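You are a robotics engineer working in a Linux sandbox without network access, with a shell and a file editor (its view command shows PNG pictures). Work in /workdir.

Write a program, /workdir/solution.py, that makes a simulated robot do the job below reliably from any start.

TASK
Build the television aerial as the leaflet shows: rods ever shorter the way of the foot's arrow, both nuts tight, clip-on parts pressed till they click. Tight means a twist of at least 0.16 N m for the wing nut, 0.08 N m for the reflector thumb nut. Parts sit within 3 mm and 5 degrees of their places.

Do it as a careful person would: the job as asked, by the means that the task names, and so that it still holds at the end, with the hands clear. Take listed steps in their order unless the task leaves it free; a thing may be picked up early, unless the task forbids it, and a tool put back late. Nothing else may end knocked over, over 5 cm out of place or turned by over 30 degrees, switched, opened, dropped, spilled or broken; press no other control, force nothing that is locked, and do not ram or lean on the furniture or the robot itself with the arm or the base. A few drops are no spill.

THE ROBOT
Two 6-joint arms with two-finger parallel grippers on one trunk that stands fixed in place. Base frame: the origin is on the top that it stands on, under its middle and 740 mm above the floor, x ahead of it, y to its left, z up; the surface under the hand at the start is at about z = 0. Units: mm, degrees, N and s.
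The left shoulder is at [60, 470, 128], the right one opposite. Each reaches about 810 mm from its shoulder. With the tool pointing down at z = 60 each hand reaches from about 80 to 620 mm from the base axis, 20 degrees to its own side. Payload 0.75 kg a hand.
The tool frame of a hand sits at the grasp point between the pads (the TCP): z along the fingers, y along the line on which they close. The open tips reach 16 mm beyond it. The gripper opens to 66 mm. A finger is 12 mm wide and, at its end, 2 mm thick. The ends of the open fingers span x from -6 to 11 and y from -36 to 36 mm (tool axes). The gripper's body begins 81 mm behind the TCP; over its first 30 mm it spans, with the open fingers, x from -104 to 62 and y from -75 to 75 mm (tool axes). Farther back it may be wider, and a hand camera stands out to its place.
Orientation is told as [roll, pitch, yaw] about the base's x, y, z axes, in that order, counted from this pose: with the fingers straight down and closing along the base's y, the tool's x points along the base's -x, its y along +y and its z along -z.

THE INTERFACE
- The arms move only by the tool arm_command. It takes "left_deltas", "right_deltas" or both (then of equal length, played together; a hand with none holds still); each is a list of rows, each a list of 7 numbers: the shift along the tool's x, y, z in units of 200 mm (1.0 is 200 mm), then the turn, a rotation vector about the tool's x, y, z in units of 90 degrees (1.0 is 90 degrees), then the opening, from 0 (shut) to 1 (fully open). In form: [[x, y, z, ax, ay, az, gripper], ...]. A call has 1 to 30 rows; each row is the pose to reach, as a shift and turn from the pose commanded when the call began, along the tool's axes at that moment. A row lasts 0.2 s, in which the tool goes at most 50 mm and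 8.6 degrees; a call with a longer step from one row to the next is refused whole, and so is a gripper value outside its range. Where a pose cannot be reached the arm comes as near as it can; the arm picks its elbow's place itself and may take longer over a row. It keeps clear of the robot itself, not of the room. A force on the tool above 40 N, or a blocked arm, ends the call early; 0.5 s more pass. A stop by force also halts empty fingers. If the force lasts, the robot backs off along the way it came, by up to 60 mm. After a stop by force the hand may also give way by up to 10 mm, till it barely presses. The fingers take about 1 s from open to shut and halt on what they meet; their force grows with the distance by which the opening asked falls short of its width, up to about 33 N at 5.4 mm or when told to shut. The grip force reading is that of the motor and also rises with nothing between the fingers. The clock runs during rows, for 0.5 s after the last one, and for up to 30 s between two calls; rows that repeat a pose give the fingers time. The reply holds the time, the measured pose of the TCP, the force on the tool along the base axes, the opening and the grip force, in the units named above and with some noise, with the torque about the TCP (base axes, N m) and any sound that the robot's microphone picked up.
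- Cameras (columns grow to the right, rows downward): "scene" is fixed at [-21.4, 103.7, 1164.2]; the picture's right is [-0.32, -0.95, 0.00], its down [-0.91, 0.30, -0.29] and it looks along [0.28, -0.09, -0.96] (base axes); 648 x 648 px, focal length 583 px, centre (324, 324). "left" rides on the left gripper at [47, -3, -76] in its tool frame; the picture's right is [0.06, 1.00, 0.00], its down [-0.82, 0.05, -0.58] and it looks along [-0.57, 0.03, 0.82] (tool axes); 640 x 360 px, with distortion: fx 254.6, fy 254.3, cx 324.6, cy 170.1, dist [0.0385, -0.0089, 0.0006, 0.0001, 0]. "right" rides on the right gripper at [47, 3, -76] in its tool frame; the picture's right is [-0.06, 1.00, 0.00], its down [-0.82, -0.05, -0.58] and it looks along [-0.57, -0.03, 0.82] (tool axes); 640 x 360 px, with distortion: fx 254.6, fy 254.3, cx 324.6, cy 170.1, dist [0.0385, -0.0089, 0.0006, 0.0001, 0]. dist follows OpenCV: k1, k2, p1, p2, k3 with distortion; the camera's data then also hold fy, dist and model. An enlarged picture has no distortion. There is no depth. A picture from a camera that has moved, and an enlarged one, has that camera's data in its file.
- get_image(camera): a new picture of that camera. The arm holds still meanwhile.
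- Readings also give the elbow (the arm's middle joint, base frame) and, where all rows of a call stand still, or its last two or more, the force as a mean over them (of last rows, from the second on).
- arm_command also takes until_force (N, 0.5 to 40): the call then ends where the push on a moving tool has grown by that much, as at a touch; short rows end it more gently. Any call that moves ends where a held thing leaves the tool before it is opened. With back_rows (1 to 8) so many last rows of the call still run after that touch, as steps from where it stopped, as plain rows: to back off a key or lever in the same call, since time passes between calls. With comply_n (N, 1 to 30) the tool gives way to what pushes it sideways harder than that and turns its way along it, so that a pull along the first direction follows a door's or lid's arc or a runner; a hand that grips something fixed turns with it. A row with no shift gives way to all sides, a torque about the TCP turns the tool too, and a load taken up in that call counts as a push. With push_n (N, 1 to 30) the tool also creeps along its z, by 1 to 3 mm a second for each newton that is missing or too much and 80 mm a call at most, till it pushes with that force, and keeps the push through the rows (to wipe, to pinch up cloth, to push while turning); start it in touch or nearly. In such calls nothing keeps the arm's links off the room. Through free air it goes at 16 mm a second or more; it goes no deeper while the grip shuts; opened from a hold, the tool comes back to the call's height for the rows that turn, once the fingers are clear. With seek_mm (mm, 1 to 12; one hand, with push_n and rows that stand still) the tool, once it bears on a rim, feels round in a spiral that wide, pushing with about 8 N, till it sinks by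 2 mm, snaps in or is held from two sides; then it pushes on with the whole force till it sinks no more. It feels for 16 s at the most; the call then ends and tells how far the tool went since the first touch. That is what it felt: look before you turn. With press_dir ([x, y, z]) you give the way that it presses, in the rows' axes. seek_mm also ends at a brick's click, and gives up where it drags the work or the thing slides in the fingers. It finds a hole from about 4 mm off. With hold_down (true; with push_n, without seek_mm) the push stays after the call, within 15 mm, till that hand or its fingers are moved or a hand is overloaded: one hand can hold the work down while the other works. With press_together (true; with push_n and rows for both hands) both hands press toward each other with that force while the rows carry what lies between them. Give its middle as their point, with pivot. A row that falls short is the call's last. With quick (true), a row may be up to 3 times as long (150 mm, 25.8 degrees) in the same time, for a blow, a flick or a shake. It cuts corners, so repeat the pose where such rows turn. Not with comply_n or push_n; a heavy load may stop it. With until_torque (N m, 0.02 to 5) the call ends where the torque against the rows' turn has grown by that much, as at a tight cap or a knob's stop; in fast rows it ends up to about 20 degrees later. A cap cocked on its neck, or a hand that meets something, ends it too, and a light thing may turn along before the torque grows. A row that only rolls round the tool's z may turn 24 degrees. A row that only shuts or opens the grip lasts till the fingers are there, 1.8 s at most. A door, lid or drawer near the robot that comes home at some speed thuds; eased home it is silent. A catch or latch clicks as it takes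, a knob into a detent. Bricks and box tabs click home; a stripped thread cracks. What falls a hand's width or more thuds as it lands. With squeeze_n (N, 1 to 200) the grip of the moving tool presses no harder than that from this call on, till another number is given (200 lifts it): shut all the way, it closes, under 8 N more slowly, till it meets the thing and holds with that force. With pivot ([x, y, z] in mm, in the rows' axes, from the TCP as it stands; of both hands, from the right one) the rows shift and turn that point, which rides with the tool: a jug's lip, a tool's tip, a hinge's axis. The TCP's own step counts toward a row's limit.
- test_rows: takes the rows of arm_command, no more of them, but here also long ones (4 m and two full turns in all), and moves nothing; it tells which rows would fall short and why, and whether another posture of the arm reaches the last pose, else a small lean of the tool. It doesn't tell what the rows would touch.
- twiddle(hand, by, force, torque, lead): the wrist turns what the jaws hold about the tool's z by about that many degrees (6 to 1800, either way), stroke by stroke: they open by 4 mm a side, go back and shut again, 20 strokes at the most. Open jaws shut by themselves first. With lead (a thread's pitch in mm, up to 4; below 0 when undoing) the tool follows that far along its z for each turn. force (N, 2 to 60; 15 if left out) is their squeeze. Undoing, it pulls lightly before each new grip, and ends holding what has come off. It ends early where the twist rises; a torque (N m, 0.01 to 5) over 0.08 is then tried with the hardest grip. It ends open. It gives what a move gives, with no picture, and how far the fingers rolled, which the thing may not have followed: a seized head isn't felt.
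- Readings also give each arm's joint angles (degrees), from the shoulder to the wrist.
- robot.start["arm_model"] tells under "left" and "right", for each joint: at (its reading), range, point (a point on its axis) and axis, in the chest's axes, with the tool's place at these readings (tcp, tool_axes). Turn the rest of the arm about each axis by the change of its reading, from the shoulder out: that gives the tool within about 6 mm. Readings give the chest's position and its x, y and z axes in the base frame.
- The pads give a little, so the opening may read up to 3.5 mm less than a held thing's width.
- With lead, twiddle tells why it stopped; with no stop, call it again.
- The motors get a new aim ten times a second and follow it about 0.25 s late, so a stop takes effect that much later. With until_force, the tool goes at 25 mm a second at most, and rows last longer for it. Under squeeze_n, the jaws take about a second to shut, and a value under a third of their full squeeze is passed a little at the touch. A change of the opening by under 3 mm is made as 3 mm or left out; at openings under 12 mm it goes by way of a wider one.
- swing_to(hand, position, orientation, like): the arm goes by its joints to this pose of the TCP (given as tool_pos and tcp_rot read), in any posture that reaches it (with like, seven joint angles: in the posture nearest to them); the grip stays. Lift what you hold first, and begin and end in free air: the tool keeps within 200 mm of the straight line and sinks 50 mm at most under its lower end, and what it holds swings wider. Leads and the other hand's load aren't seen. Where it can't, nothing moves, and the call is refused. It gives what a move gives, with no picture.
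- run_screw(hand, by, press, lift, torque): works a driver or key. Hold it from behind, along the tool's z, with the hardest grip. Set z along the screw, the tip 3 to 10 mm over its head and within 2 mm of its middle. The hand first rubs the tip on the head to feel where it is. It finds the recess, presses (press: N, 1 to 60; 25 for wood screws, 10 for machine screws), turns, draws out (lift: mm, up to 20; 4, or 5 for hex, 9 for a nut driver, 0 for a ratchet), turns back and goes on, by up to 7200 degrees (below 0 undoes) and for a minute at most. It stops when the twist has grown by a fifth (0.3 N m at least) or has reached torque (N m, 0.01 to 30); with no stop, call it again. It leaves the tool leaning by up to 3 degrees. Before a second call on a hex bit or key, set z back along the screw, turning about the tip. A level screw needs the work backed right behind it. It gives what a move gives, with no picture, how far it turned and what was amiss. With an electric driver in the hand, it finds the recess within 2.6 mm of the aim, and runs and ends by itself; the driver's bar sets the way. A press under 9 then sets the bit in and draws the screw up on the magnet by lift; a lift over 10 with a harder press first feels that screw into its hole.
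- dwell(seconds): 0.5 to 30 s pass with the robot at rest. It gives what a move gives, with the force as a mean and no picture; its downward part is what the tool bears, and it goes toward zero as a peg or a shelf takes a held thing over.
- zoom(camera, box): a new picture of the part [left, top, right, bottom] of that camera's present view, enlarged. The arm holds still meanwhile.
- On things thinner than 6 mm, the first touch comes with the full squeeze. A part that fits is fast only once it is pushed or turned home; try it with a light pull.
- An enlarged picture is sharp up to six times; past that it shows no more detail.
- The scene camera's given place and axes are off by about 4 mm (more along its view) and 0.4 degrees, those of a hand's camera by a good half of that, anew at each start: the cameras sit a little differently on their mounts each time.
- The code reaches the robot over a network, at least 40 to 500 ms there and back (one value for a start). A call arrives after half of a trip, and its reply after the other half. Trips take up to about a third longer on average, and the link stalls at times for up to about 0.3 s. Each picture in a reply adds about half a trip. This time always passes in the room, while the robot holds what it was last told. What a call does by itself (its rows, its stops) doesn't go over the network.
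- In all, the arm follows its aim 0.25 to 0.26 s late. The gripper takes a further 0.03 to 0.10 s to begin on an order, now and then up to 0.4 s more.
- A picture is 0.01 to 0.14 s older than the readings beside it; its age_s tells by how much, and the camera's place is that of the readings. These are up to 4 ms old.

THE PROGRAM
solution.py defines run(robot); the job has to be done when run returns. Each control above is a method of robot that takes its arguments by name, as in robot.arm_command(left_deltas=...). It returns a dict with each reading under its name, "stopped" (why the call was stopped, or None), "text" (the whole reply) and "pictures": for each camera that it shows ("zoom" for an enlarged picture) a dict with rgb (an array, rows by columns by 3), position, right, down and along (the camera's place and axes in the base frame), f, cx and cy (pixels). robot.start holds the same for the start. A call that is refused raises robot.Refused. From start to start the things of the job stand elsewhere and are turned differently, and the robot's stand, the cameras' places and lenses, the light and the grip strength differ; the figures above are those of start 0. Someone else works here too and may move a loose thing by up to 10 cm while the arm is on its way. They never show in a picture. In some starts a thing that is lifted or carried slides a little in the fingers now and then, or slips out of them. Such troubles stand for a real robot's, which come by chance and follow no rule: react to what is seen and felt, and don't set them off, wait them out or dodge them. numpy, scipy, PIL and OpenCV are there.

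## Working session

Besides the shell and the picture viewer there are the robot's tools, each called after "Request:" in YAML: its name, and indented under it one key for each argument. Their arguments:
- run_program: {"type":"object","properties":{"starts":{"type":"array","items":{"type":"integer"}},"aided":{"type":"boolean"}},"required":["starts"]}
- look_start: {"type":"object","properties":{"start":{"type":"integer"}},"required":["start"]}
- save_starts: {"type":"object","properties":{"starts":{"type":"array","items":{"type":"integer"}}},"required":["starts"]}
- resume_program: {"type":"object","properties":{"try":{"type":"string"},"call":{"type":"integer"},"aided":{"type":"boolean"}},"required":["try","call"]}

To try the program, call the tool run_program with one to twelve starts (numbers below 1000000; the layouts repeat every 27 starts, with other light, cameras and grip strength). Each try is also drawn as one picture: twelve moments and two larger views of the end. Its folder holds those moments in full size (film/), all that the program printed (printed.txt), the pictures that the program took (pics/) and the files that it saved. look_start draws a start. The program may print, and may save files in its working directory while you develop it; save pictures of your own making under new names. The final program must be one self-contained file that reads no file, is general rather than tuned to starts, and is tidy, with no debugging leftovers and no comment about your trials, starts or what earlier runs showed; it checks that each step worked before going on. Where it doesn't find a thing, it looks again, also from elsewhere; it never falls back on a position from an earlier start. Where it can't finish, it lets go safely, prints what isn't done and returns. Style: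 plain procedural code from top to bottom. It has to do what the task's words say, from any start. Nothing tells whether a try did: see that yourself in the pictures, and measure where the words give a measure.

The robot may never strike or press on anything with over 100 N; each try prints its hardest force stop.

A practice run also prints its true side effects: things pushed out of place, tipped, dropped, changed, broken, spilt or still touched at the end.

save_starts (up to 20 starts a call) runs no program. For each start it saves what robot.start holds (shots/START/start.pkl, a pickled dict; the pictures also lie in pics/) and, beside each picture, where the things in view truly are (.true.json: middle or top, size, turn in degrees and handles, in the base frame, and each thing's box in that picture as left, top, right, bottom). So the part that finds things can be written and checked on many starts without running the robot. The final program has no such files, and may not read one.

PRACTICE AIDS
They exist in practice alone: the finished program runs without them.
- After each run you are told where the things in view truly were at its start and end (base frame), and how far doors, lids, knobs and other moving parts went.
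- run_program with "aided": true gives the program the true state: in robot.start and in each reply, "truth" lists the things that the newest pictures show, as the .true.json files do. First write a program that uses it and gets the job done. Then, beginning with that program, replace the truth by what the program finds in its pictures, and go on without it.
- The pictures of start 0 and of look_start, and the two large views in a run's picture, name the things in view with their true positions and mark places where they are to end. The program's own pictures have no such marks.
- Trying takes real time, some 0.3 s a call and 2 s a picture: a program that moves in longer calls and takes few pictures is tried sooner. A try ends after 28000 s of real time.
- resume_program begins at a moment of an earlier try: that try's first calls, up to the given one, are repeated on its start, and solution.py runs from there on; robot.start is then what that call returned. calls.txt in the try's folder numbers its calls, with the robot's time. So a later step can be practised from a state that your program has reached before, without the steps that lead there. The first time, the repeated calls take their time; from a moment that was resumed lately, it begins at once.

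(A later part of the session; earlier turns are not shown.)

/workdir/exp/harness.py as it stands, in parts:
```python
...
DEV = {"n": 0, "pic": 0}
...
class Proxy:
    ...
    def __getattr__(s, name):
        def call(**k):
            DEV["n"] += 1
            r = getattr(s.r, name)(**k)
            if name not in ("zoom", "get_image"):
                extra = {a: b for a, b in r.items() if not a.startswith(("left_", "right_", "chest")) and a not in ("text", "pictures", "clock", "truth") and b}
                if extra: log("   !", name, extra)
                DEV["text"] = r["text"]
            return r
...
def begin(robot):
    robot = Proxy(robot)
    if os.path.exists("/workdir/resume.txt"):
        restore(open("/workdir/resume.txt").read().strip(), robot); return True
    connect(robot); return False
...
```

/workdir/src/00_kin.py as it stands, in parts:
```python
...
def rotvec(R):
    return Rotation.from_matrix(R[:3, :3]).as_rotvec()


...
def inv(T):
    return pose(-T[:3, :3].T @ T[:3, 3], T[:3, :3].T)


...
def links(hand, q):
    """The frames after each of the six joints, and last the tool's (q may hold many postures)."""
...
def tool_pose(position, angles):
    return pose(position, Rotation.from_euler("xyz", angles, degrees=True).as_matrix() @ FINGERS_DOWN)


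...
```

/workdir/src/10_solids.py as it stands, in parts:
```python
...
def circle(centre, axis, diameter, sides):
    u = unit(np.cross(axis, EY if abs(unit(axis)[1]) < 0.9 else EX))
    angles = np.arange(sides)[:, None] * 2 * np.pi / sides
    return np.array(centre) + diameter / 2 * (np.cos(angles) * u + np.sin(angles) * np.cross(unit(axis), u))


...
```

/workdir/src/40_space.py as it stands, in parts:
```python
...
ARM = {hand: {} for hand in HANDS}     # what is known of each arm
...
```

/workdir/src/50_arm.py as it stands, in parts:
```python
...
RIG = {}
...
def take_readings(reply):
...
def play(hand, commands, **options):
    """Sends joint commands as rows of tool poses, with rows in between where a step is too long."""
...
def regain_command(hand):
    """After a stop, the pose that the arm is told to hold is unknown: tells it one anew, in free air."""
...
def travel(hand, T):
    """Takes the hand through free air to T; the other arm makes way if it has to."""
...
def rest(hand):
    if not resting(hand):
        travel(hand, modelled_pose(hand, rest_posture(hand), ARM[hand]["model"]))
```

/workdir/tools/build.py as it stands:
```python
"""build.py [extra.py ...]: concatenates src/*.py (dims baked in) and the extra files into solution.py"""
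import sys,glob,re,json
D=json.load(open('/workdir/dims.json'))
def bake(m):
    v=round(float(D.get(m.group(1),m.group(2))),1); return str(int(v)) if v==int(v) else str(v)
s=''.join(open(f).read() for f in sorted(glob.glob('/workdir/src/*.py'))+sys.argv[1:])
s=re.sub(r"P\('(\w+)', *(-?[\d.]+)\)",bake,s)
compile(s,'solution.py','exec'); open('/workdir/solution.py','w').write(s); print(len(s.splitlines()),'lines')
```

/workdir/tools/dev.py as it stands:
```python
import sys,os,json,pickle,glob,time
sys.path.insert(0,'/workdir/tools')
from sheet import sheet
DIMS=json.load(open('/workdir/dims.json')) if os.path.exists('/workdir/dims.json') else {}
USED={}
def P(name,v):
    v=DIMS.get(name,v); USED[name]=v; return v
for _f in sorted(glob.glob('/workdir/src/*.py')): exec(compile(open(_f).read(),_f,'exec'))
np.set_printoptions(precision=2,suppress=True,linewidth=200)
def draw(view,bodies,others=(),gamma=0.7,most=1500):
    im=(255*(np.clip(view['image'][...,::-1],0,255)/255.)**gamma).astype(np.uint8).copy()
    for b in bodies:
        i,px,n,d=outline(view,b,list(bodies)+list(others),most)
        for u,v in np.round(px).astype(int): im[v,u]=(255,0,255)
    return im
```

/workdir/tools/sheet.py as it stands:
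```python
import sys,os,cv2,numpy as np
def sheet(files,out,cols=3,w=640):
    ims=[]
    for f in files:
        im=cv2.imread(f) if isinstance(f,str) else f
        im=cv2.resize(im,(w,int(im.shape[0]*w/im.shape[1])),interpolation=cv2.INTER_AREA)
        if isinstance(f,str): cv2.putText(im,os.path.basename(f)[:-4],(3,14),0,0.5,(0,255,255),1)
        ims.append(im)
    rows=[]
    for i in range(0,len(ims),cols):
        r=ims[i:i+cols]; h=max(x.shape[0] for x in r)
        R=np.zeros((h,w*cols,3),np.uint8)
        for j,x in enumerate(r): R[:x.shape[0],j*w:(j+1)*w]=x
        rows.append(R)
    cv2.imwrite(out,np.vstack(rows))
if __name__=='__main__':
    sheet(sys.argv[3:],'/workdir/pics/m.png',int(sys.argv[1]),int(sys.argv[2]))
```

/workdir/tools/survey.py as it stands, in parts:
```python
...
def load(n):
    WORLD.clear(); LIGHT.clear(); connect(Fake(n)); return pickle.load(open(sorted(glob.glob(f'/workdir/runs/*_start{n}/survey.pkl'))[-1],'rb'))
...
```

```bash
cd /workdir && cut -c1-260 runs/013_start0/log.txt | sed -n 14,200p; tail -22 runs/013_start1/log.txt | cut -c1-200 | head -12
```

```text
[26] > travel left T[164.8 243.7 181. ]
[27]    ! arm_command {"left joints allow a turn about the tool's z of": [210.0, -130.0]}
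[29] > travel left T[218.  496.8 245.3]
[30]    ! arm_command {"left joints allow a turn about the tool's z of": [170.0, -170.0]}
[30] > travel right T[ 315.9 -331.8  162.7]
[31]    ! arm_command {"right joints allow a turn about the tool's z of": [190.0, -160.0]}
[33] > travel right T[ 288.3 -370.4  162. ]
[34]    ! arm_command {"right joints allow a turn about the tool's z of": [130.0, -210.0]}
[36] > travel right T[ 207.6 -354.5  180.6]
[37]    ! arm_command {"right joints allow a turn about the tool's z of": [220.0, -130.0]}
[39] > travel right T[ 377.1 -135.1  161.2]
[40]    ! arm_command {"right joints allow a turn about the tool's z of": [290.0, -60.0]}
[42] > travel right T[ 272.7 -121.5  162.1]
[43]    ! arm_command {"right joints allow a turn about the tool's z of": [290.0, -50.0]}
[45] > travel right T[ 211.7 -484.5  243.9]
[46]    ! arm_command {"right joints allow a turn about the tool's z of": [200.0, -140.0]}
[47]    ! arm_command {"right joints allow a turn about the tool's z of": [170.0, -170.0]}
[47] checkpoint survey
[47] []
[47] > inspect mast
[47] > travel left T[146.3 377.1 159.8]
[48]    ! arm_command {"left joints allow a turn about the tool's z of": [150.0, -200.0]}
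[51]   observe left d[-0.18 -0.71 -0.97]/0.5 board:0.68x1033 dipole:0.80x10 lid:0.95x284 boom:0.99x241 mast:0.89x1279 moved [ 1.35 -0.39 -2.44]/5.4
[51] < inspect True
[51] > plan mast [2] True [23]
[51] < plan leg(mast,left,w20,room 6,legs 1)
[51] > pick_up leg(mast,left,w20,room 6,legs 1)
[51] > set_fingers left 66.0
[52]    ! arm_command {"left joints allow a turn about the tool's z of": [150.0, -200.0]}
[52] > travel left T[149.9 278.9  53.9]
[53]    ! arm_command {"left joints allow a turn about the tool's z of": [170.0, -170.0]}
[56]   observe left d[-0.38 -1.44 -0.41]/0.3 board:0.85x479 dipole:0.65x712 mast:0.87x1500 moved [-0.62  0.3   2.39]/0.9
[56] > set_fingers left 32
[57]    ! arm_command {"left joints allow a turn about the tool's z of": [170.0, -170.0]}
[58]    ! arm_command {"left joints allow a turn about the tool's z of": [170.0, -170.0]}
[58]   settle True 1 calls, miss [-0.52  0.45 -1.41] 0.2 bias [-0.21  0.47  0.32 -0.1   0.03 -0.15] F [-1.3  0.1  1.7]
[59]    ! arm_command {"left joints allow a turn about the tool's z of": [170.0, -170.0]}
[60]    ! arm_command {"left joints allow a turn about the tool's z of": [170.0, -170.0]}
[61]    ! arm_command {"left joints allow a turn about the tool's z of": [170.0, -170.0]}
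[62]    ! arm_command {"left joints allow a turn about the tool's z of": [170.0, -170.0]}
[63]    ! arm_command {"left joints allow a turn about the tool's z of": [170.0, -170.0]}
[63]   settle False 5 calls, miss [-1.12 -0.49  1.34] 0.2 bias [ 1.06 -0.43  0.1   0.35  0.84  0.37] F [-7.8 -0.2 32.4]
[63] > set_fingers left 0
[64]    ! arm_command {"left joints allow a turn about the tool's z of": [170.0, -170.0]}
[65]    ! arm_command {"left joints allow a turn about the tool's z of": [170.0, -170.0]}
[67]   observe left d[0.2  0.36 0.01]/0.1 board:0.86x109 dipole:0.70x269 reflector:1.00x44 mast:0.95x224 
[67]      grip [-2.6   0.33 -0.26] [-0.21 -1.06 -0.18] width 18.9
[67] > travel left T[358.9  29.3 129. ]
[68]    ! arm_command {"left joints allow a turn about the tool's z of": [250.0, -90.0]}
[69]    ! arm_command {"left joints allow a turn about the tool's z of": [270.0, -80.0]}
[69] > station right [365.86  29.53  48.21] [2] [3]
[69] > set_fingers right 66.0
[70]    ! arm_command {"right joints allow a turn about the tool's z of": [170.0, -170.0]}
[70] > travel right T[384.6 -52.1  79. ]
[71]    ! arm_command {"right joints allow a turn about the tool's z of": [280.0, -70.0]}
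[72]    ! arm_command {"right joints allow a turn about the tool's z of": [280.0, -70.0]}
[72] > line_up left 180 31.5
[76]   observe left d[ 0.51 -2.05 -0.28]/0.4 right d[-1.   -0.4  -1.75]/0.2 board:0.73x1176 leaflet:0.84x763 foot:0.83x1299 dipole:0.64x809 reflector:0.83x808 lid:0.96x500 boom:0.96x261 balun:0.79x670 cap:0.90x107 mast:0.84x928 
[76]      grip [-2.02  0.04 -0.6 ] [ 0.14 -0.08  0.21] width 18.9
[76]   offset mast [ 4.02 -5.97 27.33] [ 1.13 -1.41  0.16]
[77]    ! arm_command {"left joints allow a turn about the tool's z of": [270.0, -70.0]}
[78]    ! arm_command {"left joints allow a turn about the tool's z of": [270.0, -70.0]}
[79]    ! arm_command {"left joints allow a turn about the tool's z of": [270.0, -70.0]}
[80]    ! arm_command {"left joints allow a turn about the tool's z of": [270.0, -70.0]}
[81]    ! arm_command {"left joints allow a turn about the tool's z of": [270.0, -70.0]}
[82]    ! arm_command {"left joints allow a turn about the tool's z of": [270.0, -70.0]}
[83]    ! arm_command {"left joints allow a turn about the tool's z of": [270.0, -70.0]}
[84]    ! arm_command {"left joints allow a turn about the tool's z of": [270.0, -70.0]}
[85]    ! arm_command {"left joints allow a turn about the tool's z of": [270.0, -70.0]}
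[86]    ! arm_command {"left joints allow a turn about the tool's z of": [270.0, -70.0]}
[87]    ! arm_command {"left joints allow a turn about the tool's z of": [270.0, -70.0]}
[87]   settle False 11 calls, miss [-1.44 -0.27 -0.41] 0.2 bias [-0.14  0.72  1.09  0.14 -0.21  0.12] F [0.3 0.5 0.5]
[91]   observe left d[ 0.03  1.82 -0.51]/0.2 right d[-0.15 -0.66 -0.34]/0.1 board:0.79x1158 leaflet:0.85x748 foot:0.79x1303 dipole:0.65x899 reflector:0.91x869 lid:0.97x226 boom:0.94x257 balun:0.75x682 cap:0.69x134 mast:0.83x914 
[91]      grip [-1.55  0.04 -0.92] [ 0.23 -0.14  0.2 ] width 18.9
[91]   offset mast [ 0.18  1.42 30.41] [-0.02  0.17 -0.23]
[92]    ! arm_command {"left joints allow a turn about the tool's z of": [270.0, -70.0]}
[93]    ! arm_command {"left joints allow a turn about the tool's z of": [270.0, -70.0]}
[94]    ! arm_command {"left joints allow a turn about the tool's z of": [270.0, -70.0]}
[95]    ! arm_command {"left joints allow a turn about the tool's z of": [270.0, -70.0]}
[96]    ! arm_command {"left joints allow a turn about the tool's z of": [270.0, -70.0]}
[97]    ! arm_command {"left joints allow a turn about the tool's z of": [270.0, -70.0]}
[98]    ! arm_command {"left joints allow a turn about the tool's z of": [270.0, -70.0]}
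[99]    ! arm_command {"left joints allow a turn about the tool's z of": [270.0, -70.0]}
[100]    ! arm_command {"left joints allow a turn about the tool's z of": [270.0, -70.0]}
[101]    ! arm_command {"left joints allow a turn about the tool's z of": [270.0, -70.0]}
[101]   settle True 10 calls, miss [ 0.12  0.31 -0.28] 0.2 bias [ 0.16  1.43  0.31  0.49  0.01 -0.3 ] F [ 0.6 -3.1 -0.5]
[105]   observe left d[0.4  0.21 0.46]/0.2 right d[ 0.97 -0.52 -0.04]/0.3 board:0.73x1160 leaflet:0.85x750 foot:0.76x1366 dipole:0.68x895 reflector:0.86x855 lid:0.95x268 boom:0.98x247 balun:0.79x676 cap:0.60x121 mast:0.90x854 
[105]      grip [-1.84  0.07 -0.71] [ 0.18 -0.08  0.18] width 18.9
[105]   offset mast [ 0.46 -0.1  31.75] [0.35 0.08 0.11]
[105] checkpoint over_mast
[106]    ! arm_command {"left joints allow a turn about the tool's z of": [270.0, -70.0]}
[106]   offset mast [ 0.77 -0.07 28.78] [0.05 0.48 0.12]
[106]    q-sent [-0.26 -1.16 -0.04  0.24 -0.05 -0.07] F [-0.5 -0.8  1.7] M [0.03 0.02 0.11] w 18.9
[107]    ! arm_command {"left joints allow a turn about the tool's z of": [280.0, -70.0]}
[107]   offset mast [-0.22 -0.34  5.4 ] [-0.5   0.63  0.1 ]
[107]    q-sent [-0.05 -1.25  0.01 -0.36  0.15  0.45] F [-0.5 -1.8  1.4] M [0.04 0.01 0.14] w 18.9
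[108]    ! arm_command {"left joints allow a turn about the tool's z of": [280.0, -70.0]}
[108]   offset mast [-0.51 -0.47  2.48] [-0.48  0.56 -0.14]
[108]    q-sent [-0.08 -1.37 -0.03 -0.3   0.08  0.08] F [-1.4 -0.2  4.4] M [0.1  0.15 0.13] w 18.9
[112]   observe left d[-0.15  0.63  0.96]/0.6 right d[-0.12  0.35 -0.64]/0.4 board:0.62x1160 leaflet:0.90x524 foot:0.81x1931 dipole:0.68x886 reflector:0.83x852 lid:0.96x258 boom:0.89x247 balun:0.85x446 cap:0.85x107 mast:0.88x659 
[112]      grip [-2.05  0.09 -0.67] [ 0.12 -0.35  0.05] width 18.9
[112]   offset mast [-0.34 -0.43  3.49] [-0.23  0.84 -0.3 ]
[112] > let_go left 6
[112] > set_fingers left 32
[113]    ! arm_command {"left joints allow a turn about the tool's z of": [280.0, -70.0]}
[114]    ! arm_command {"left joints allow a turn about the tool's z of": [280.0, -70.0]}
[118]   observe left d[-0.29 -0.12 -0.25]/0.2 right d[-0.39 -0.35  0.41]/0.2 board:0.52x1149 leaflet:0.92x529 foot:0.83x1919 dipole:0.70x890 reflector:0.88x858 lid:0.96x262 boom:0.91x247 balun:0.81x448 cap:0.70x263 mast:0.94x1089 
[118]   offset mast [-0.02  0.03  3.37] [ 0.73 -0.03 -0.29]
[118] checkpoint mast
[118] > inspect boom
[118] > travel right T[ 199.1 -103.7  145.5]
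[119]    ! arm_command {"right joints allow a turn about the tool's z of": [280.0, -60.0]}
[120]    ! arm_command {"right joints allow a turn about the tool's z of": [280.0, -60.0]}
[125] < inspect False
[125] > inspect boom
[125] > set_fingers left 66.0
[126]    ! arm_command {"left joints allow a turn about the tool's z of": [280.0, -70.0]}
[126] > travel left T[104.1   7.2 183.6]
[126] > travel right T[ 212.5 -486.4  245.4]
[127]    ! arm_command {"right joints allow a turn about the tool's z of": [200.0, -140.0]}
[128]    ! arm_command {"right joints allow a turn about the tool's z of": [170.0, -170.0]}
[129]    ! arm_command {"left joints allow a turn about the tool's z of": [280.0, -60.0]}
[134] < inspect False
[134] > search boom
[134] > travel left T[218.3 496.6 244.8]
[135]    ! arm_command {"left joints allow a turn about the tool's z of": [170.0, -170.0]}
[144] > inspect boom
[144] > travel right T[ 130.5 -208.9  192.3]
[145]    ! arm_command {"right joints allow a turn about the tool's z of": [210.0, -130.0]}
[150]   observe right d[ 0.26 -0.89  4.03]/0.7 board:0.74x1330 leaflet:0.71x14 foot:0.85x287 dipole:1.00x139 reflector:0.72x117 lid:0.99x142 boom:0.97x2500 moved [-2.53  4.61 -2.07]/1.7
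[150] < inspect True
[150] > plan boom [1] True [23]
[150] < plan leg(boom,left,w15,room 6,legs 1)
[150] > pick_up leg(boom,left,w15,room 6,legs 1)
[150] > set_fingers left 66.0
[151]    ! arm_command {"left joints allow a turn about the tool's z of": [170.0, -170.0]}
[151] > travel left T[114.6 -51.3  71.8]
[152]    ! arm_command {"left joints allow a turn about the tool's z of": [150.0, -190.0]}
[153]    ! arm_command {"left joints allow a turn about the tool's z of": [150.0, -190.0]}
[157]   observe left d[ 0.09 -0.71  2.42]/0.2 board:0.89x748 thumb nut:0.91x308 clamp:0.90x373 boom:0.90x2000 moved [ 1.05  3.38 -3.33]/3.1
[157] > set_fingers left 27
[158]    ! arm_command {"left joints allow a turn about the tool's z of": [150.0, -190.0]}
[159]    ! arm_command {"left joints allow a turn about the tool's z of": [160.0, -190.0]}
[160]    ! arm_command {"left joints allow a turn about the tool's z of": [160.0, -190.0]}
[161]    ! arm_command {"left joints allow a turn about the tool's z of": [160.0, -190.0]}
[161]   settle True 3 calls, miss [-0.02 -0.74 -1.27] 0.2 bias [-0.06  0.93  0.44  0.01  0.1  -0.15] F [-0.4  2.1 -1.5]
[162]    ! arm_command {"left joints allow a turn about the tool's z of": [160.0, -190.0]}
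[163]    ! arm_command {"left joints allow a turn about the tool's z of": [160.0, -190.0]}
[164]    ! arm_command {"left joints allow a turn about the tool's z of": [160.0, -190.0]}
[165]    ! arm_command {"left joints allow a turn about the tool's z of": [160.0, -190.0]}
[166]    ! arm_command {"left joints allow a turn about the tool's z of": [160.0, -190.0]}
[166]   settle False 5 calls, miss [-0.88 -1.    0.21] 0.2 bias [0.23 1.17 0.17 0.   0.19 0.17] F [0.6 4.5 0.3]
[166] > set_fingers left 0
[167]    ! arm_command {"left joints allow a turn about the tool's z of": [160.0, -190.0]}
[168]    ! arm_command {"left joints allow a turn about the tool's z of": [160.0, -190.0]}
[170]   observe left d[ 0.35  0.69 -2.05]/0.2 board:0.96x74 boom:0.93x658 
[170]      grip [ 1.44  0.1  -0.79] [ 0.89 -0.13 -0.01] width 14.3
[170] > travel left T[365.5  56.3 176.9]
[171]    ! arm_command {"left joints allow a turn about the tool's z of": [130.0, -210.0]}
[171] > station right [365.68  30.79 155.71] [2] [3]
[171] > set_fingers right 66.0
[172]    ! arm_command {"right joints allow a turn about the tool's z of": [210.0, -130.0]}
[172] > travel right T[232.9  23.  196.4]
[173]    ! arm_command {"right joints allow a turn about the tool's z of": [50.0, -290.0]}
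[174]    ! arm_command {"right joints allow a turn about the tool's z of": [50.0, -290.0]}
[174] > line_up left 0 28
[178]   observe left d[-0.48 -0.68  0.43]/0.3 right d[-0.42  1.2   2.09]/0.7 board:0.84x204 tray:0.74x86 leaflet:0.82x449 foot:0.78x677 red:0.99x294 orange:0.98x196 yellow:0.95x358 green:0.98x261 blue:0.97x324 mast:0.72x932 white:0.98x228 boom:0.94x1522 
[178]      grip [ 0.94 -0.02 -0.31] [ 1.65 -0.18  0.  ] width 14.3
[178]   offset boom [-3.01  1.05 38.44] [-0.23 -0.25 -0.32]
[179]    ! arm_command {"left joints allow a turn about the tool's z of": [140.0, -210.0]}
[180]    ! arm_command {"left joints allow a turn about the tool's z of": [130.0, -210.0]}
[181]    ! arm_command {"left joints allow a turn about the tool's z of": [140.0, -210.0]}
[182]    ! arm_command {"left joints allow a turn about the tool's z of": [140.0, -210.0]}
[183]    ! arm_command {"left joints allow a turn about the tool's z of": [140.0, -210.0]}
[184]    ! arm_command {"left joints allow a turn about the tool's z of": [140.0, -210.0]}
[185]    ! arm_command {"left joints allow a turn about the tool's z of": [130.0, -210.0]}
[186]    ! arm_command {"left joints allow a turn about the tool's z of": [140.0, -210.0]}
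[187]    ! arm_command {"left joints allow a turn about the tool's z of": [140.0, -210.0]}
[188]    ! arm_command {"left joints allow a turn about the tool's z of": [140.0, -210.0]}
[189]    ! arm_command {"left joints allow a turn about the tool's z of": [140.0, -210.0]}
[189]   settle False 11 calls, miss [-0.03  0.17 -1.9 ] 0.3 bias [ 0.14  1.38 -0.29  0.12  0.74  0.07] F [ 5.9 -7.2  3.2]
[193]   observe left d[-1.07 -0.3   0.14]/0.4 right d[-2.11  0.03  0.54]/0.3 board:0.70x195 leaflet:0.75x459 foot:0.78x725 red:0.99x304 orange:0.97x207 yellow:1.00x363 green:0.98x272 blue:0.97x336 mast:0.81x742 white:0.98x242 boom:0.93x1647 
[193]      grip [ 0.91 -0.03 -0.38] [ 1.67  0.04 -0.01] width 14.3
[193]   offset boom [-0.33 -0.43 26.44] [1.33 0.19 0.23]
[194]    ! arm_command {"left joints allow a turn about the tool's z of": [130.0, -210.0]}
[195]    ! arm_command {"left joints allow a turn about the tool's z of": [130.0, -210.0]}
[196]    ! arm_command {"left joints allow a turn about the tool's z of": [130.0, -210.0]}
[50] < travel TROUBLE the left arm has not arrived
[50] < pick_up TROUBLE the left arm has not arrived
Traceback (most recent call last):
  File "solution.py", line 2040, in run
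    if name not in FITTED: simple(name)
                           ~~~~~~^^^^^^
  File "solution.py", line 2022, in simple
    pick_up(leg)
    ~~~~~~~^^^^^
  File "solution.py", line 1979, in g
    try: r = f(*a, **k)
             ~^^^^^^^^^
```

View /workdir/runs/013_start0/film.png

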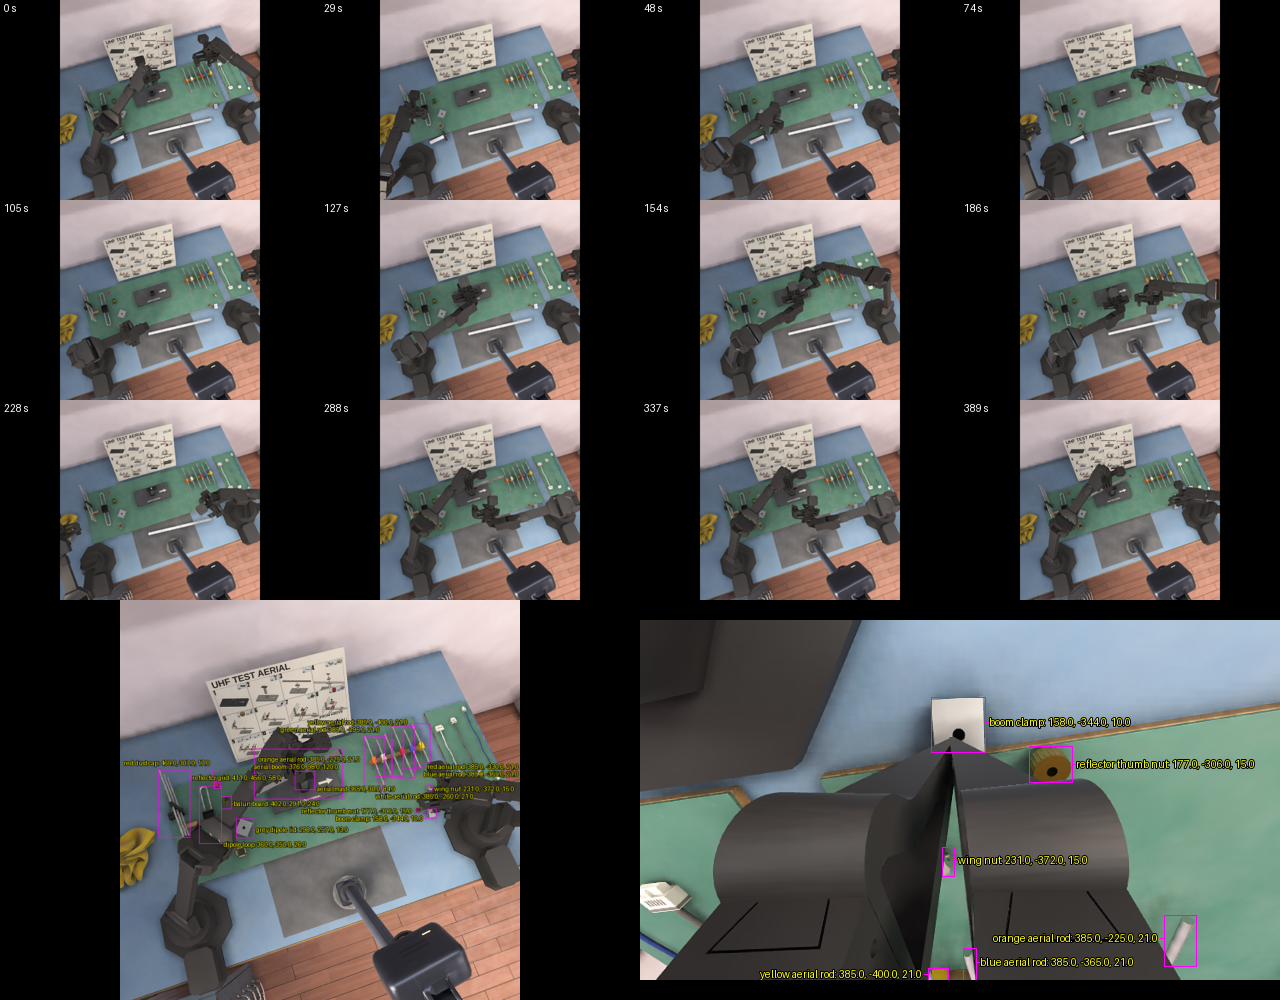

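```bash
cd /workdir && grep -v "joints allow" runs/013_start0/log.txt | awk -F'[][]' '$2>=194' | sed -E 's/ (board|leaflet|tray|red|orange|yellow|green|blue|white|foot):[0-9.]+x[0-9]+//g' | cut -c1-200 | head -70; grep -v "joints allow" runs/013_start1/log.txt | head -30 | tail -12 | cut -c1-200
```

```text
[204]   settle False 11 calls, miss [ 0.6  -0.    0.83] 0.2 bias [-0.14  1.18  0.57 -0.21 -0.34 -0.1 ] F [-2.7  3.6 -1.6]
[208]   observe left d[ 1.54  0.54 -0.83]/0.4 right d[ 2.04 -0.07 -1.03]/0.4 mast:0.71x912 boom:0.92x1606 
[208]      grip [ 0.95  0.01 -0.43] [ 1.28  0.03 -0.  ] width 14.3
[208]   offset boom [ 0.05  1.6  28.17] [-1.09 -0.1  -0.09]
[219]   settle False 11 calls, miss [-0.87  0.22 -1.36] 0.4 bias [-0.28  1.    0.97  0.02 -0.   -0.44] F [-4.6  6.7 -3.5]
[223]   observe left d[-1.29 -0.48  1.05]/0.5 right d[-1.88  0.03  1.1 ]/0.2 mast:0.78x740 boom:0.91x1635 
[223]      grip [ 0.94  0.   -0.4 ] [ 1.22  0.07 -0.02] width 14.3
[223]   offset boom [ 0.   -2.51 27.53] [1.46 0.68 1.65]
[234]   settle False 11 calls, miss [-0.13  2.07 -0.67] 0.6 bias [-0.09  1.07  1.29  0.15 -0.72 -0.37] F [-5.   5.3 -3.5]
[238]   observe left d[ 0.18 -0.14  0.15]/0.2 right d[ 0.09 -0.12 -0.1 ]/0.1 mast:0.73x724 boom:0.92x1644 
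[238]      grip [ 0.88  0.01 -0.27] [ 1.1  -0.01 -0.02] width 14.3
[238]   offset boom [-1.93 -0.79 27.51] [-0.18  0.12 -0.56]
[249]   settle False 11 calls, miss [-0.44 -0.27 -0.72] 0.4 bias [-0.14  1.24  0.53  0.17 -0.07 -0.02] F [ 3.8 -5.7 -0.5]
[253]   observe left d[ 2.    0.67 -1.35]/0.8 right d[ 2.57 -0.67 -1.63]/0.7 mast:0.72x805 boom:0.92x1627 
[253]      grip [ 0.91  0.07 -0.27] [ 0.66 -0.03 -0.02] width 14.3
[253]   offset boom [ 0.39  1.08 26.52] [ 0.26  0.32 -0.13]
[263]   settle True 10 calls, miss [ 0.17  0.1  -0.88] 0.2 bias [-0.05  1.27  0.91 -0.   -0.42  0.12] F [ 0.  -0.6 -1.3]
[263] checkpoint over_boom
[264]   offset boom [-0.5  -0.17 26.17] [0.06 0.02 0.04]
[264]    q-sent [ 0.15  0.47 -1.02 -0.16  0.82 -0.11] F [ 6.1 -7.8  3.4] M [0.07 0.07 0.02] w 14.3
[265]   offset boom [-0.41  1.07 17.46] [ 0.86 -1.19  0.06]
[265]    q-sent [-0.01 -0.68 -1.48 -0.07  1.   -0.22] F [ 3.2 -2.3  8.6] M [-0.06  0.07 -0.02] w 14.3
[266]   offset boom [ 0.01  1.32 14.  ] [ 0.86 -1.28  0.03]
[266]    q-sent [-0.03 -0.66 -1.6  -0.01  1.02 -0.27] F [ 2.  -2.1  9.4] M [-0.05  0.05 -0.06] w 14.3
[270]   observe left d[-0.59  0.59  1.41]/0.7 right d[-1.65  0.98  0.28]/0.6 mast:0.71x706 boom:0.38x1667 
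[270]      grip [-1.07 -0.16  1.97] [ 0.26 -0.99  0.9 ] width 14.3
[270]   offset boom [-1.37  2.57 12.5 ] [ 0.13 -3.52 -1.26]
[270] > let_go left 6
[270] > set_fingers left 27
[276]   observe left d[-5.21 -1.51  0.85]/0.9 right d[-1.08 -0.37 -0.71]/0.2 mast:0.68x979 boom:0.22x1801 
[276]   offset boom [0.65 2.58 9.95] [-2.93 -2.17 -0.85]
[276] checkpoint boom
[276] > inspect clamp
[276] > travel right T[ 153.2 -282.7  135.5]
[280]   observe right d[-1.1   2.31 -0.51]/0.3 wing nut:0.53x303 thumb nut:0.95x196 clamp:0.94x634 moved [-0.74  3.33  1.42]/1.2
[280] < inspect True
[280] > plan clamp [2] True [23]
[280] < plan leg(clamp,right,w22,room 6,legs 1)
[280] > pick_up leg(clamp,right,w22,room 6,legs 1)
[280] > set_fingers right 66.0
[281] > travel right T[ 161.5 -344.6   68.4]
[284]   observe right d[-0.82  1.43  1.07]/0.2 wing nut:0.47x289 thumb nut:0.87x228 clamp:1.00x360 moved [-0.28  0.07  1.17]/2.5
[284] > set_fingers right 34
[296]   settle False 11 calls, miss [ 0.83 -2.5   5.1 ] 0.9 bias [-2.  -2.  -2.   2.5  2.5 -2. ] F [0.66 0.21 1.5 ]
[297]   settle False 1 calls, miss [ 1.28 -2.81 19.07] 0.9 bias [-2.  -2.  -2.   2.5  2.5 -2. ] F [0.6 0.  0.2]
[297] > set_fingers right 0
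[298] < pick_up TROUBLE the clamp is not in the fingers
[298] cpu 57
[48]   observe left d[0.51 1.81 5.23]/0.6 board:0.68x881 dipole:0.79x280 reflector:0.85x152 lid:1.00x8 boom:0.95x601 mast:0.75x1493 moved [-1.4  -1.   -0.16]/0.6
[48] < inspect True
[48] > plan mast [2] True [23]
[48] < plan leg(mast,left,w20,room 6,legs 1)
[48] > pick_up leg(mast,left,w20,room 6,legs 1)
[48] > set_fingers left 66.0
[49] > travel left T[181.3 330.8  58.2]
[50] < travel TROUBLE the left arm has not arrived
[50] < pick_up TROUBLE the left arm has not arrived
Traceback (most recent call last):
  File "solution.py", line 2040, in run
    if name not in FITTED: simple(name)
```

```bash
cd /workdir && sed -i 's/if not a.startswith(("left_", "right_", "chest"))/if not a.startswith(("left_", "right_", "chest", "left joints", "right joints"))/' exp/harness.py && cat > exp/t2.py <<'E'
def run(robot):
    begin(robot); hand='left'; arm=ARM[hand]; D=[]
    regain_command('right'); rest('right')
    T=tool_pose((365,56,170),(0,0,-90)); travel(hand,T); base=arm['sent'].copy()
    def go(tag,cmd,rows=2):
        play(hand,[cmd]*rows); D.append((tag,cmd.copy(),arm['q'].copy(),arm['force'].copy(),arm['torque'].copy(),RIG['reply']['clock']))
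    for i in range(12): go('same',base)
    for i in range(3):
        take_readings(RIG['robot'].dwell(seconds=3)); D.append(('dwell',base.copy(),arm['q'].copy(),arm['force'].copy(),arm['torque'].copy(),RIG['reply']['clock']))
    c=base.copy()
    for s in [1]*14+[-1]*28+[1]*20:
        c=c+0.1*s; go('stair',c)
    rng=np.random.default_rng(0)
    for rows in (1,2,5):
        for i in range(30): go(f'rand{rows}',base+rng.uniform(-1,1,6)*[.5,1.1,.9,.5,.5,.5],rows)
    pickle.dump(D,open('d.pkl','wb'))
    for p in [(161,-344,25),(161,-344,60)]:
        T=tool_pose(p,(0,0,0)); step=inv(links('right',ARM['right']['sent'])[-1])@T
        r=RIG['robot'].test_rows(right_deltas=[[*(step[:3,3]/200),*(rotvec(step)/(np.pi/2)),1]]); print({k:v for k,v in r.items() if k!='pictures'})
    print(DEV['text'])
E
python3 tools/build.py exp/harness.py exp/t2.py
```

```text
2034 lines
```

Request:
run_program:
  starts: [0]

```text
start 0: the program ran to its end; ended at 197 s after 173 calls; force stops 0; side effects: none; picture: runs/014_start0/film.png
truly, at the start (base frame, mm): aerial boom middle [103.0, -77.0, 12.0], turned -95.0 degrees; boom clamp middle [158.0, -344.0, 10.0], turned 174.0 degrees; reflector grid middle [411.0, 456.0, 58.0], turned 97.0 degrees; balun board middle [400.0, 285.0, 24.0], turned -90.0 degrees; aerial mast middle [151.0, 312.0, 15.0], turned 7.0 degrees; wing nut middle [229.0, -373.0, 15.0], turned 19.0 degrees; red aerial rod middle [385.0, -330.0, 21.0], turned -90.0 degrees; orange aerial rod middle [385.0, -225.0, 21.0], turned -90.0 degrees; yellow aerial rod middle [385.0, -400.0, 21.0], turned -90.0 degrees; green aerial rod middle [385.0, -295.0, 21.0], turned -90.0 degrees; blue aerial rod middle [385.0, -365.0, 21.0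], turned -90.0 degrees; white aerial rod middle [385.0, -260.0, 21.0], turned -90.0 degrees; reflector thumb nut middle [177.0, -306.0, 15.0], turned -132.0 degrees; dipole loop middle [360.0, 350.0, 26.0], turned -90.0 degrees; grey dipole lid middle [298.0, 257.0, 13.0], turned -127.0 degrees; red dust cap middle [469.0, 307.0, 17.0], turned 77.0 degrees
truly, at the end (base frame, mm): aerial boom middle [103.0, -77.0, 12.0], turned -95.0 degrees; boom clamp middle [158.0, -344.0, 10.0], turned 174.0 degrees; reflector grid middle [411.0, 456.0, 58.0], turned 97.0 degrees; balun board middle [400.0, 285.0, 24.0], turned -90.0 degrees; aerial mast middle [151.0, 312.0, 15.0], turned 7.0 degrees; wing nut middle [229.0, -373.0, 15.0], turned 19.0 degrees; red aerial rod middle [385.0, -330.0, 21.0], turned -90.0 degrees; orange aerial rod middle [385.0, -225.0, 21.0], turned -90.0 degrees; yellow aerial rod middle [385.0, -400.0, 21.0], turned -90.0 degrees; green aerial rod middle [385.0, -295.0, 21.0], turned -90.0 degrees; blue aerial rod middle [385.0, -365.0, 21.0], turned -90.0 degrees; white aerial rod middle [385.0, -260.0, 21.0], turned -90.0 degrees; reflector thumb nut middle [177.0, -306.0, 15.0], turned -132.0 degrees; dipole loop middle [360.0, 350.0, 26.0], turned -90.0 degrees; grey dipole lid middle [298.0, 257.0, 13.0], turned -127.0 degrees; red dust cap middle [469.0, 307.0, 17.0], turned 77.0 degrees
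{'stopped': None, 'text': "right hand would fall short: row 1 (row 1: the arm would meet the robot's body; short by 88.0 mm and 4.0 degrees; no clear posture reaches the last pose from here; it does with the tool turned by [-30.0, 0.0, 0.0] degrees about the base axes)", 'right hand would fall short': "row 1 (row 1: the arm would meet the robot's body; short by 88.0 mm and 4.0 degrees; no clear posture reaches the last pose from here; it does with the tool turned by [-30.0, 0.0, 0.0] degrees about the base axes)"}
{'stopped': None, 'text': "right hand would fall short: row 1 (row 1: the arm would meet the robot's body; short by 42.0 mm and 2.0 degrees; no clear posture reaches the last pose from here; it does with the tool turned by [-15.0, 0.0, 0.0] degrees about the base axes)", 'right hand would fall short': "row 1 (row 1: the arm would meet the robot's body; short by 42.0 mm and 2.0 degrees; no clear posture reaches the last pose from here; it does with the tool turned by [-15.0, 0.0, 0.0] degrees about the base axes)"}
right hand would fall short: row 1 (row 1: the arm would meet the robot's body; short by 42.0 mm and 2.0 degrees; no clear posture reaches the last pose from here; it does with the tool turned by [-15.0, 0.0, 0.0] degrees about the base axes)
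```

```bash
cd /workdir && python3 - <<'E'
import pickle,numpy as np
np.set_printoptions(precision=3,suppress=True,linewidth=200)
D=pickle.load(open('runs/014_start0/d.pkl','rb')); b=D[0][1]
print(b)
for d in D[:15:2]: print(d[0],d[2]-b,d[3])
try:
    import matplotlib; print('mpl')
except: print('no mpl')
import cv2
im=np.full((800,1500,3),255,np.uint8)
for j in range(6):
    ox,oy=250+500*(j%3),200+400*(j//3)
    cv2.line(im,(ox-200,oy+200),(ox+200,oy-200),(200,200,200)); cv2.line(im,(ox-200,oy),(ox+200,oy),(200,200,200)); cv2.line(im,(ox,oy-200),(ox,oy+200),(200,200,200))
    S=[d for d in D if d[0]=='stair']; P=np.int32([(ox+130*(d[1][j]-b[j]),oy-130*(d[2][j]-b[j])) for d in S])
    cv2.polylines(im,[P],False,(255,0,0),1)
    for p in P: cv2.circle(im,tuple(map(int,p)),2,(255,0,0),-1)
    for d in D:
        if d[0].startswith('rand'): cv2.circle(im,(int(ox+130*(d[1][j]-b[j])),int(oy-130*(d[2][j]-b[j]))),2,{'1':(0,0,255),'2':(0,160,0),'5':(0,0,0)}[d[0][4]],-1)
cv2.imwrite('pics/m.png',im)
E
```

```text
[ 53.47   32.298  51.755   0.     94.497 -36.53 ]
same [ 0.047  2.008 -0.016  0.108  0.156  0.257] [ 5.72 -8.07  1.59]
same [0.065 1.911 0.076 0.027 0.103 0.269] [ 5.17 -7.42  1.75]
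same [ 0.02   1.805  0.22   0.086 -0.016  0.228] [ 4.86 -6.77  1.06]
same [0.014 1.788 0.192 0.086 0.029 0.221] [ 4.15 -6.04  1.32]
same [0.016 1.752 0.216 0.086 0.041 0.224] [ 3.96 -5.45  0.91]
same [-0.014  1.654  0.327  0.145 -0.052  0.198] [ 3.64 -4.62  0.49]
dwell [0.002 1.609 0.212 0.064 0.048 0.208] [ 3.13 -4.35  0.64]
dwell [-0.034  1.499  0.248  0.123  0.041  0.176] [ 2.31 -3.28  0.3 ]
no mpl
```

View /workdir/pics/m.png

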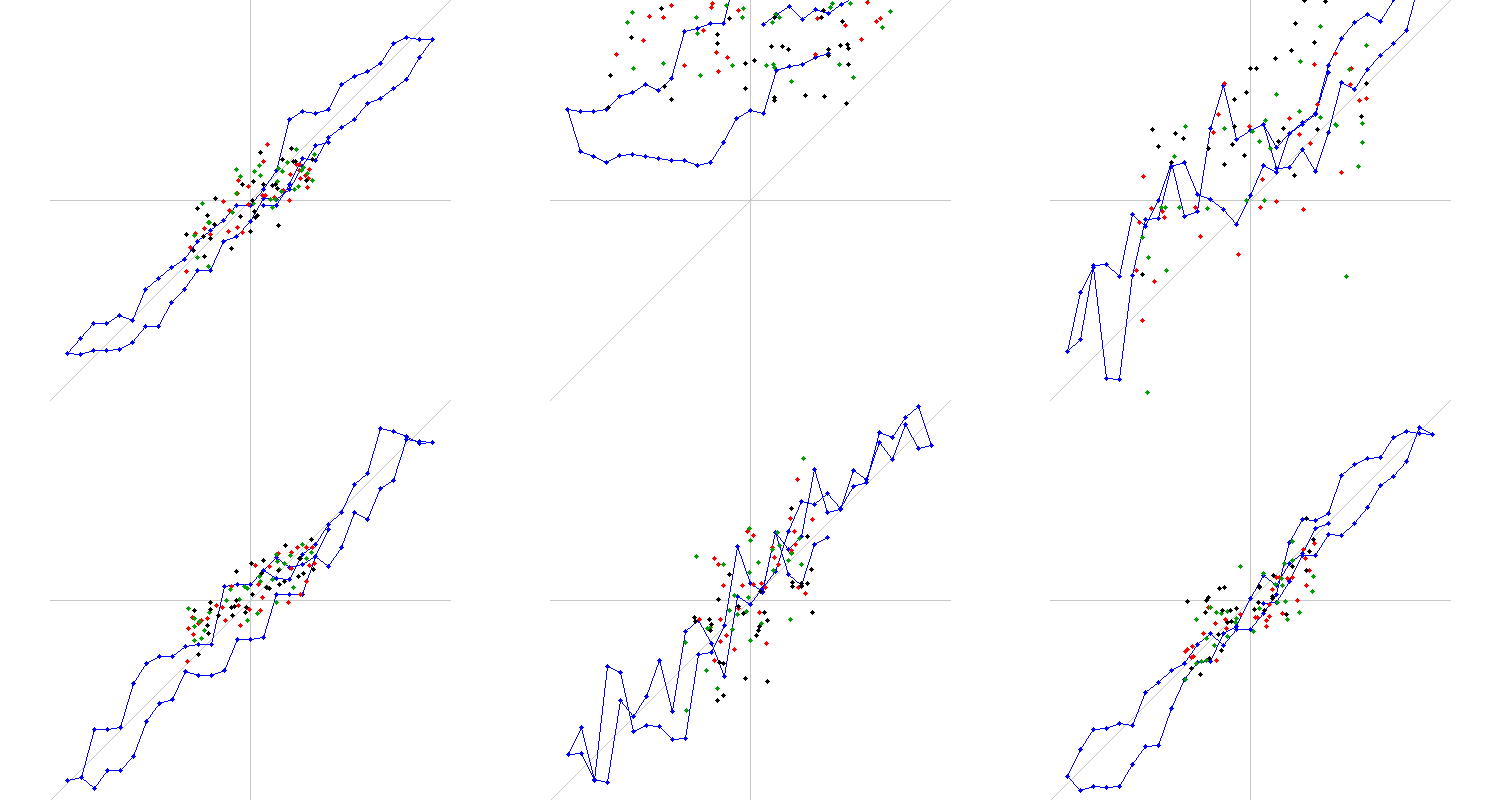

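```bash
cd /workdir && cat > /tmp/b.py <<'E'
import sys; sys.path.insert(0,'/workdir/tools')
from dev import *
D=pickle.load(open('runs/014_start0/d.pkl','rb')); b=D[0][1]
S=[d for d in D if d[0]=='stair']
for d in S[13:]:
    A,B=links('left',d[1])[-1],links('left',d[2])[-1]
    print('%5.1f'%(d[1][0]-b[0]),(B[:3,3]-A[:3,3]).round(1),np.degrees(rotvec(B@inv(A))).round(2),(d[2]-d[1]).round(2),d[3].round(1))
E
python3 /tmp/b.py
```

```text
  1.4 [ 1.9  0.9 -6.1] [0.56 0.17 0.05] [-0.16  0.56  0.2  -0.19 -0.21 -0.13] [ 0.5 -0.8  0.5]
  1.3 [-0.1  1.8 -7.6] [1.05 0.62 0.05] [-0.07  0.65  0.39 -0.1   0.19 -0.02] [-3.4  5.9 -2.2]
  1.2 [-1.6  1.2 -9. ] [1.14 0.88 0.04] [0.05 0.74 0.49 0.06 0.2  0.1 ] [-1.2  1.4  0.5]
  1.1 [ -2.2   0.3 -10.4] [1.13 1.03 0.03] [0.11 0.92 0.45 0.19 0.15 0.15] [-2.7  3.1 -2.3]
  1.0 [ -2.2   0.4 -10.2] [1.12 1.19 0.02] [0.05 0.94 0.37 0.32 0.29 0.09] [-3.4  4.9 -2.6]
  0.9 [ -1.5   0.3 -11.6] [1.21 0.94 0.1 ] [0.09 1.   0.53 0.07 0.   0.19] [ 2.5 -2.8  0.5]
  0.8 [ -2.1   0.2 -12.9] [1.4  1.1  0.09] [0.15 1.13 0.57 0.09 0.07 0.25] [ 0.3  0.1 -0.5]
  0.7 [ -1.9  -0.1 -12.8] [1.38 0.95 0.07] [ 0.19  1.13  0.55 -0.03  0.    0.26] [-1.7  3.5 -2.5]
  0.6 [ -1.4   0.6 -13.5] [ 1.57  1.11 -0.04] [ 0.1   1.27  0.43 -0.02  0.22  0.06] [-3.   2.5 -2.4]
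  0.5 [ -1.2  -0.4 -12.9] [ 1.45  0.97 -0.05] [ 0.17  1.35  0.17 -0.07  0.23  0.11] [ 2.5 -3.6  0. ]
  0.4 [ -2.4  -0.7 -13.8] [ 1.64  1.12 -0.06] [ 0.28  1.43  0.2  -0.05  0.36  0.22] [-2.7  2.9 -1.9]
  0.3 [ -2.1  -1.1 -15.3] [ 1.72  1.08 -0.17] [ 0.32  1.59  0.21 -0.14  0.23  0.14] [ 4.1 -7.   1.7]
  0.2 [  0.2  -0.5 -16.7] [ 1.6   1.14 -0.18] [ 0.03  1.74  0.21 -0.03  0.02 -0.16] [ 6.1 -8.2  1.3]
  0.1 [ -0.3  -0.  -17.9] [ 1.69  1.4  -0.19] [-0.02  1.72  0.48  0.12 -0.01 -0.2 ] [ 1.9 -2.3 -1.8]
  0.0 [ -0.1   0.1 -18.9] [ 1.77  1.46 -0.2 ] [-0.04  1.79  0.53  0.12 -0.03 -0.23] [ 5.2 -7.4  1. ]
 -0.1 [ -1.4  -0.2 -20. ] [ 1.95  1.72 -0.21] [ 0.06  1.9   0.56  0.22  0.13 -0.13] [ 2.4 -2.8 -1.4]
 -0.2 [ -1.6  -0.3 -19.7] [ 1.63  1.58 -0.22] [ 0.05  1.55  1.08  0.3  -0.38 -0.15] [ 1.6 -2.5 -2.1]
 -0.3 [ -1.    0.6 -19.4] [ 2.    1.45 -0.02] [ 0.07  1.66  0.85 -0.04 -0.04  0.04] [ 1.6 -2.5 -1.4]
 -0.4 [ -0.9  -0.4 -17.2] [ 1.78  1.41 -0.03] [0.08 1.72 0.31 0.06 0.24 0.06] [ 3.4 -5.4  0.8]
 -0.5 [ -0.9  -0.2 -18.2] [ 1.86  1.57 -0.04] [0.04 1.8  0.37 0.14 0.26 0.01] [ 2.6 -5.2  0.1]
 -0.6 [ -1.2  -0.5 -18.6] [ 1.63  1.44 -0.05] [ 0.08  1.53  0.89  0.16 -0.26  0.06] [ 4.2 -5.7  1.4]
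 -0.7 [ -2.3   0.  -17.6] [ 1.81  1.7  -0.06] [0.1  1.54 0.69 0.26 0.24 0.07] [-1.9  0.9 -2.1]
 -0.8 [ -1.9  -1.  -18.5] [ 1.68  1.67 -0.06] [0.11 1.69 0.6  0.31 0.06 0.09] [ 2.5 -4.4  0.9]
 -0.9 [ -0.9   0.1 -19.9] [ 1.85  1.73 -0.07] [-0.03  1.73  0.79  0.26  0.01 -0.07] [ 3.9 -5.7  1.2]
 -1.0 [ -1.   -0.6 -18.6] [ 1.92  1.5  -0.06] [0.12 1.8  0.42 0.02 0.23 0.05] [-1.5  0.6 -2.4]
 -1.1 [ -0.7  -2.  -19.6] [ 1.59  1.37 -0.06] [ 0.15  1.8   0.61  0.11 -0.31  0.11] [ 5.7 -7.5  1.9]
 -1.2 [ -2.   -2.3 -20.9] [ 1.76  1.63 -0.07] [ 0.25  1.88  0.7   0.21 -0.18  0.2 ] [ 2.8 -3.5 -0.3]
 -1.3 [ -1.2  -1.5 -19.4] [ 2.03  1.5  -0.07] [ 0.23  1.98  0.23 -0.07  0.32  0.15] [ 3.3 -4.4  0.1]
 -1.4 [ -1.   -2.  -20.5] [ 2.    1.57 -0.17] [0.22 2.1  0.24 0.01 0.21 0.04] [ 5.  -6.3  0.7]
 -1.3 [ -0.7  -0.3 -18.5] [ 1.94  1.4  -0.26] [ 0.11  1.67  0.59 -0.07  0.12 -0.17] [-1.6  0.4 -2.3]
 -1.2 [  0.6  -0.  -17.6] [ 1.77  1.03 -0.25] [ 0.04  1.53  0.68 -0.25 -0.19 -0.24] [ 4.2 -5.6  1.6]
 -1.1 [  1.1   0.6 -11.3] [ 1.5   0.86 -0.24] [-0.06  1.39 -0.27 -0.21  0.59 -0.34] [-3.8  5.2 -2.9]
 -1.0 [  2.5   0.7 -10.2] [ 1.32  0.6  -0.23] [-0.15  1.34 -0.38 -0.31  0.45 -0.44] [ 3.4 -4.   2.9]
 -0.9 [  2.7   1.1 -13. ] [ 1.35  0.63 -0.13] [-0.2   1.25  0.32 -0.3  -0.11 -0.37] [ 4.1 -4.   2.9]
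 -0.8 [  1.5   1.4 -13.7] [ 1.38  0.87 -0.14] [-0.18  1.14  0.65 -0.13 -0.16 -0.33] [-1.   2.1 -1.5]
 -0.7 [  2.4   1.4 -12.1] [ 1.11  0.7  -0.13] [-0.27  1.02  0.56 -0.09 -0.27 -0.42] [ 0.4 -0.6 -0.4]
 -0.6 [  1.9   1.4 -12.7] [ 1.13  0.64 -0.03] [-0.19  0.9   0.86 -0.17 -0.48 -0.23] [ 3.4 -4.3  2.6]
 -0.5 [  1.8   0.8 -11.4] [0.86 0.57 0.08] [-0.19  0.8   0.79 -0.05 -0.57 -0.12] [ 3.  -2.9  2.8]
 -0.4 [ 1.2  1.6 -8.4] [0.98 0.51 0.08] [-0.15  0.67  0.44 -0.18 -0.02 -0.08] [-4.5  6.7 -3.6]
 -0.3 [ 2.5  1.9 -6.9] [0.8  0.25 0.09] [-0.24  0.59  0.3  -0.28 -0.1  -0.18] [-3.7  4.8 -1.8]
 -0.2 [ 1.9  1.2 -6.5] [0.82 0.19 0.1 ] [-0.12  0.64  0.13 -0.34  0.   -0.06] [-1.8  3.7 -1.5]
 -0.1 [ 1.4  2.1 -6.1] [1.04 0.52 0.1 ] [-0.18  0.73 -0.09 -0.2   0.51 -0.11] [-3.4  5.6 -2. ]
  0.0 [ 2.1  1.5 -6.4] [0.86 0.26 0.21] [-0.17  0.69  0.03 -0.3   0.13  0.01] [ 0.1 -0.4  1.5]
  0.1 [ 1.8  1.2 -5.9] [0.78 0.1  0.21] [-0.09  0.57  0.16 -0.39 -0.04  0.09] [ 0.8 -1.1  1.9]
  0.2 [ 1.5  1.8 -7.2] [1.   0.54 0.12] [-0.19  0.8   0.01 -0.16  0.32 -0.09] [-3.   6.2 -2.2]
  0.3 [ 2.5  1.5 -7.6] [0.82 0.29 0.23] [-0.22  0.72  0.21 -0.26 -0.11 -0.02] [ 1.9 -2.4  1.8]
  0.4 [ 2.6  0.7 -6.7] [0.64 0.03 0.13] [-0.15  0.64  0.18 -0.36 -0.29 -0.04] [ 0.5 -0.1  0.9]
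  0.5 [ 1.2  0.6 -6.2] [0.65 0.27 0.14] [-0.08  0.59  0.16 -0.17 -0.07  0.05] [ 0.6 -2.2  1.5]
  0.6 [ 1.1  1.3 -6.6] [0.67 0.41 0.15] [-0.16  0.52  0.38 -0.06 -0.12 -0.01] [-0.9  2.2  1. ]
```

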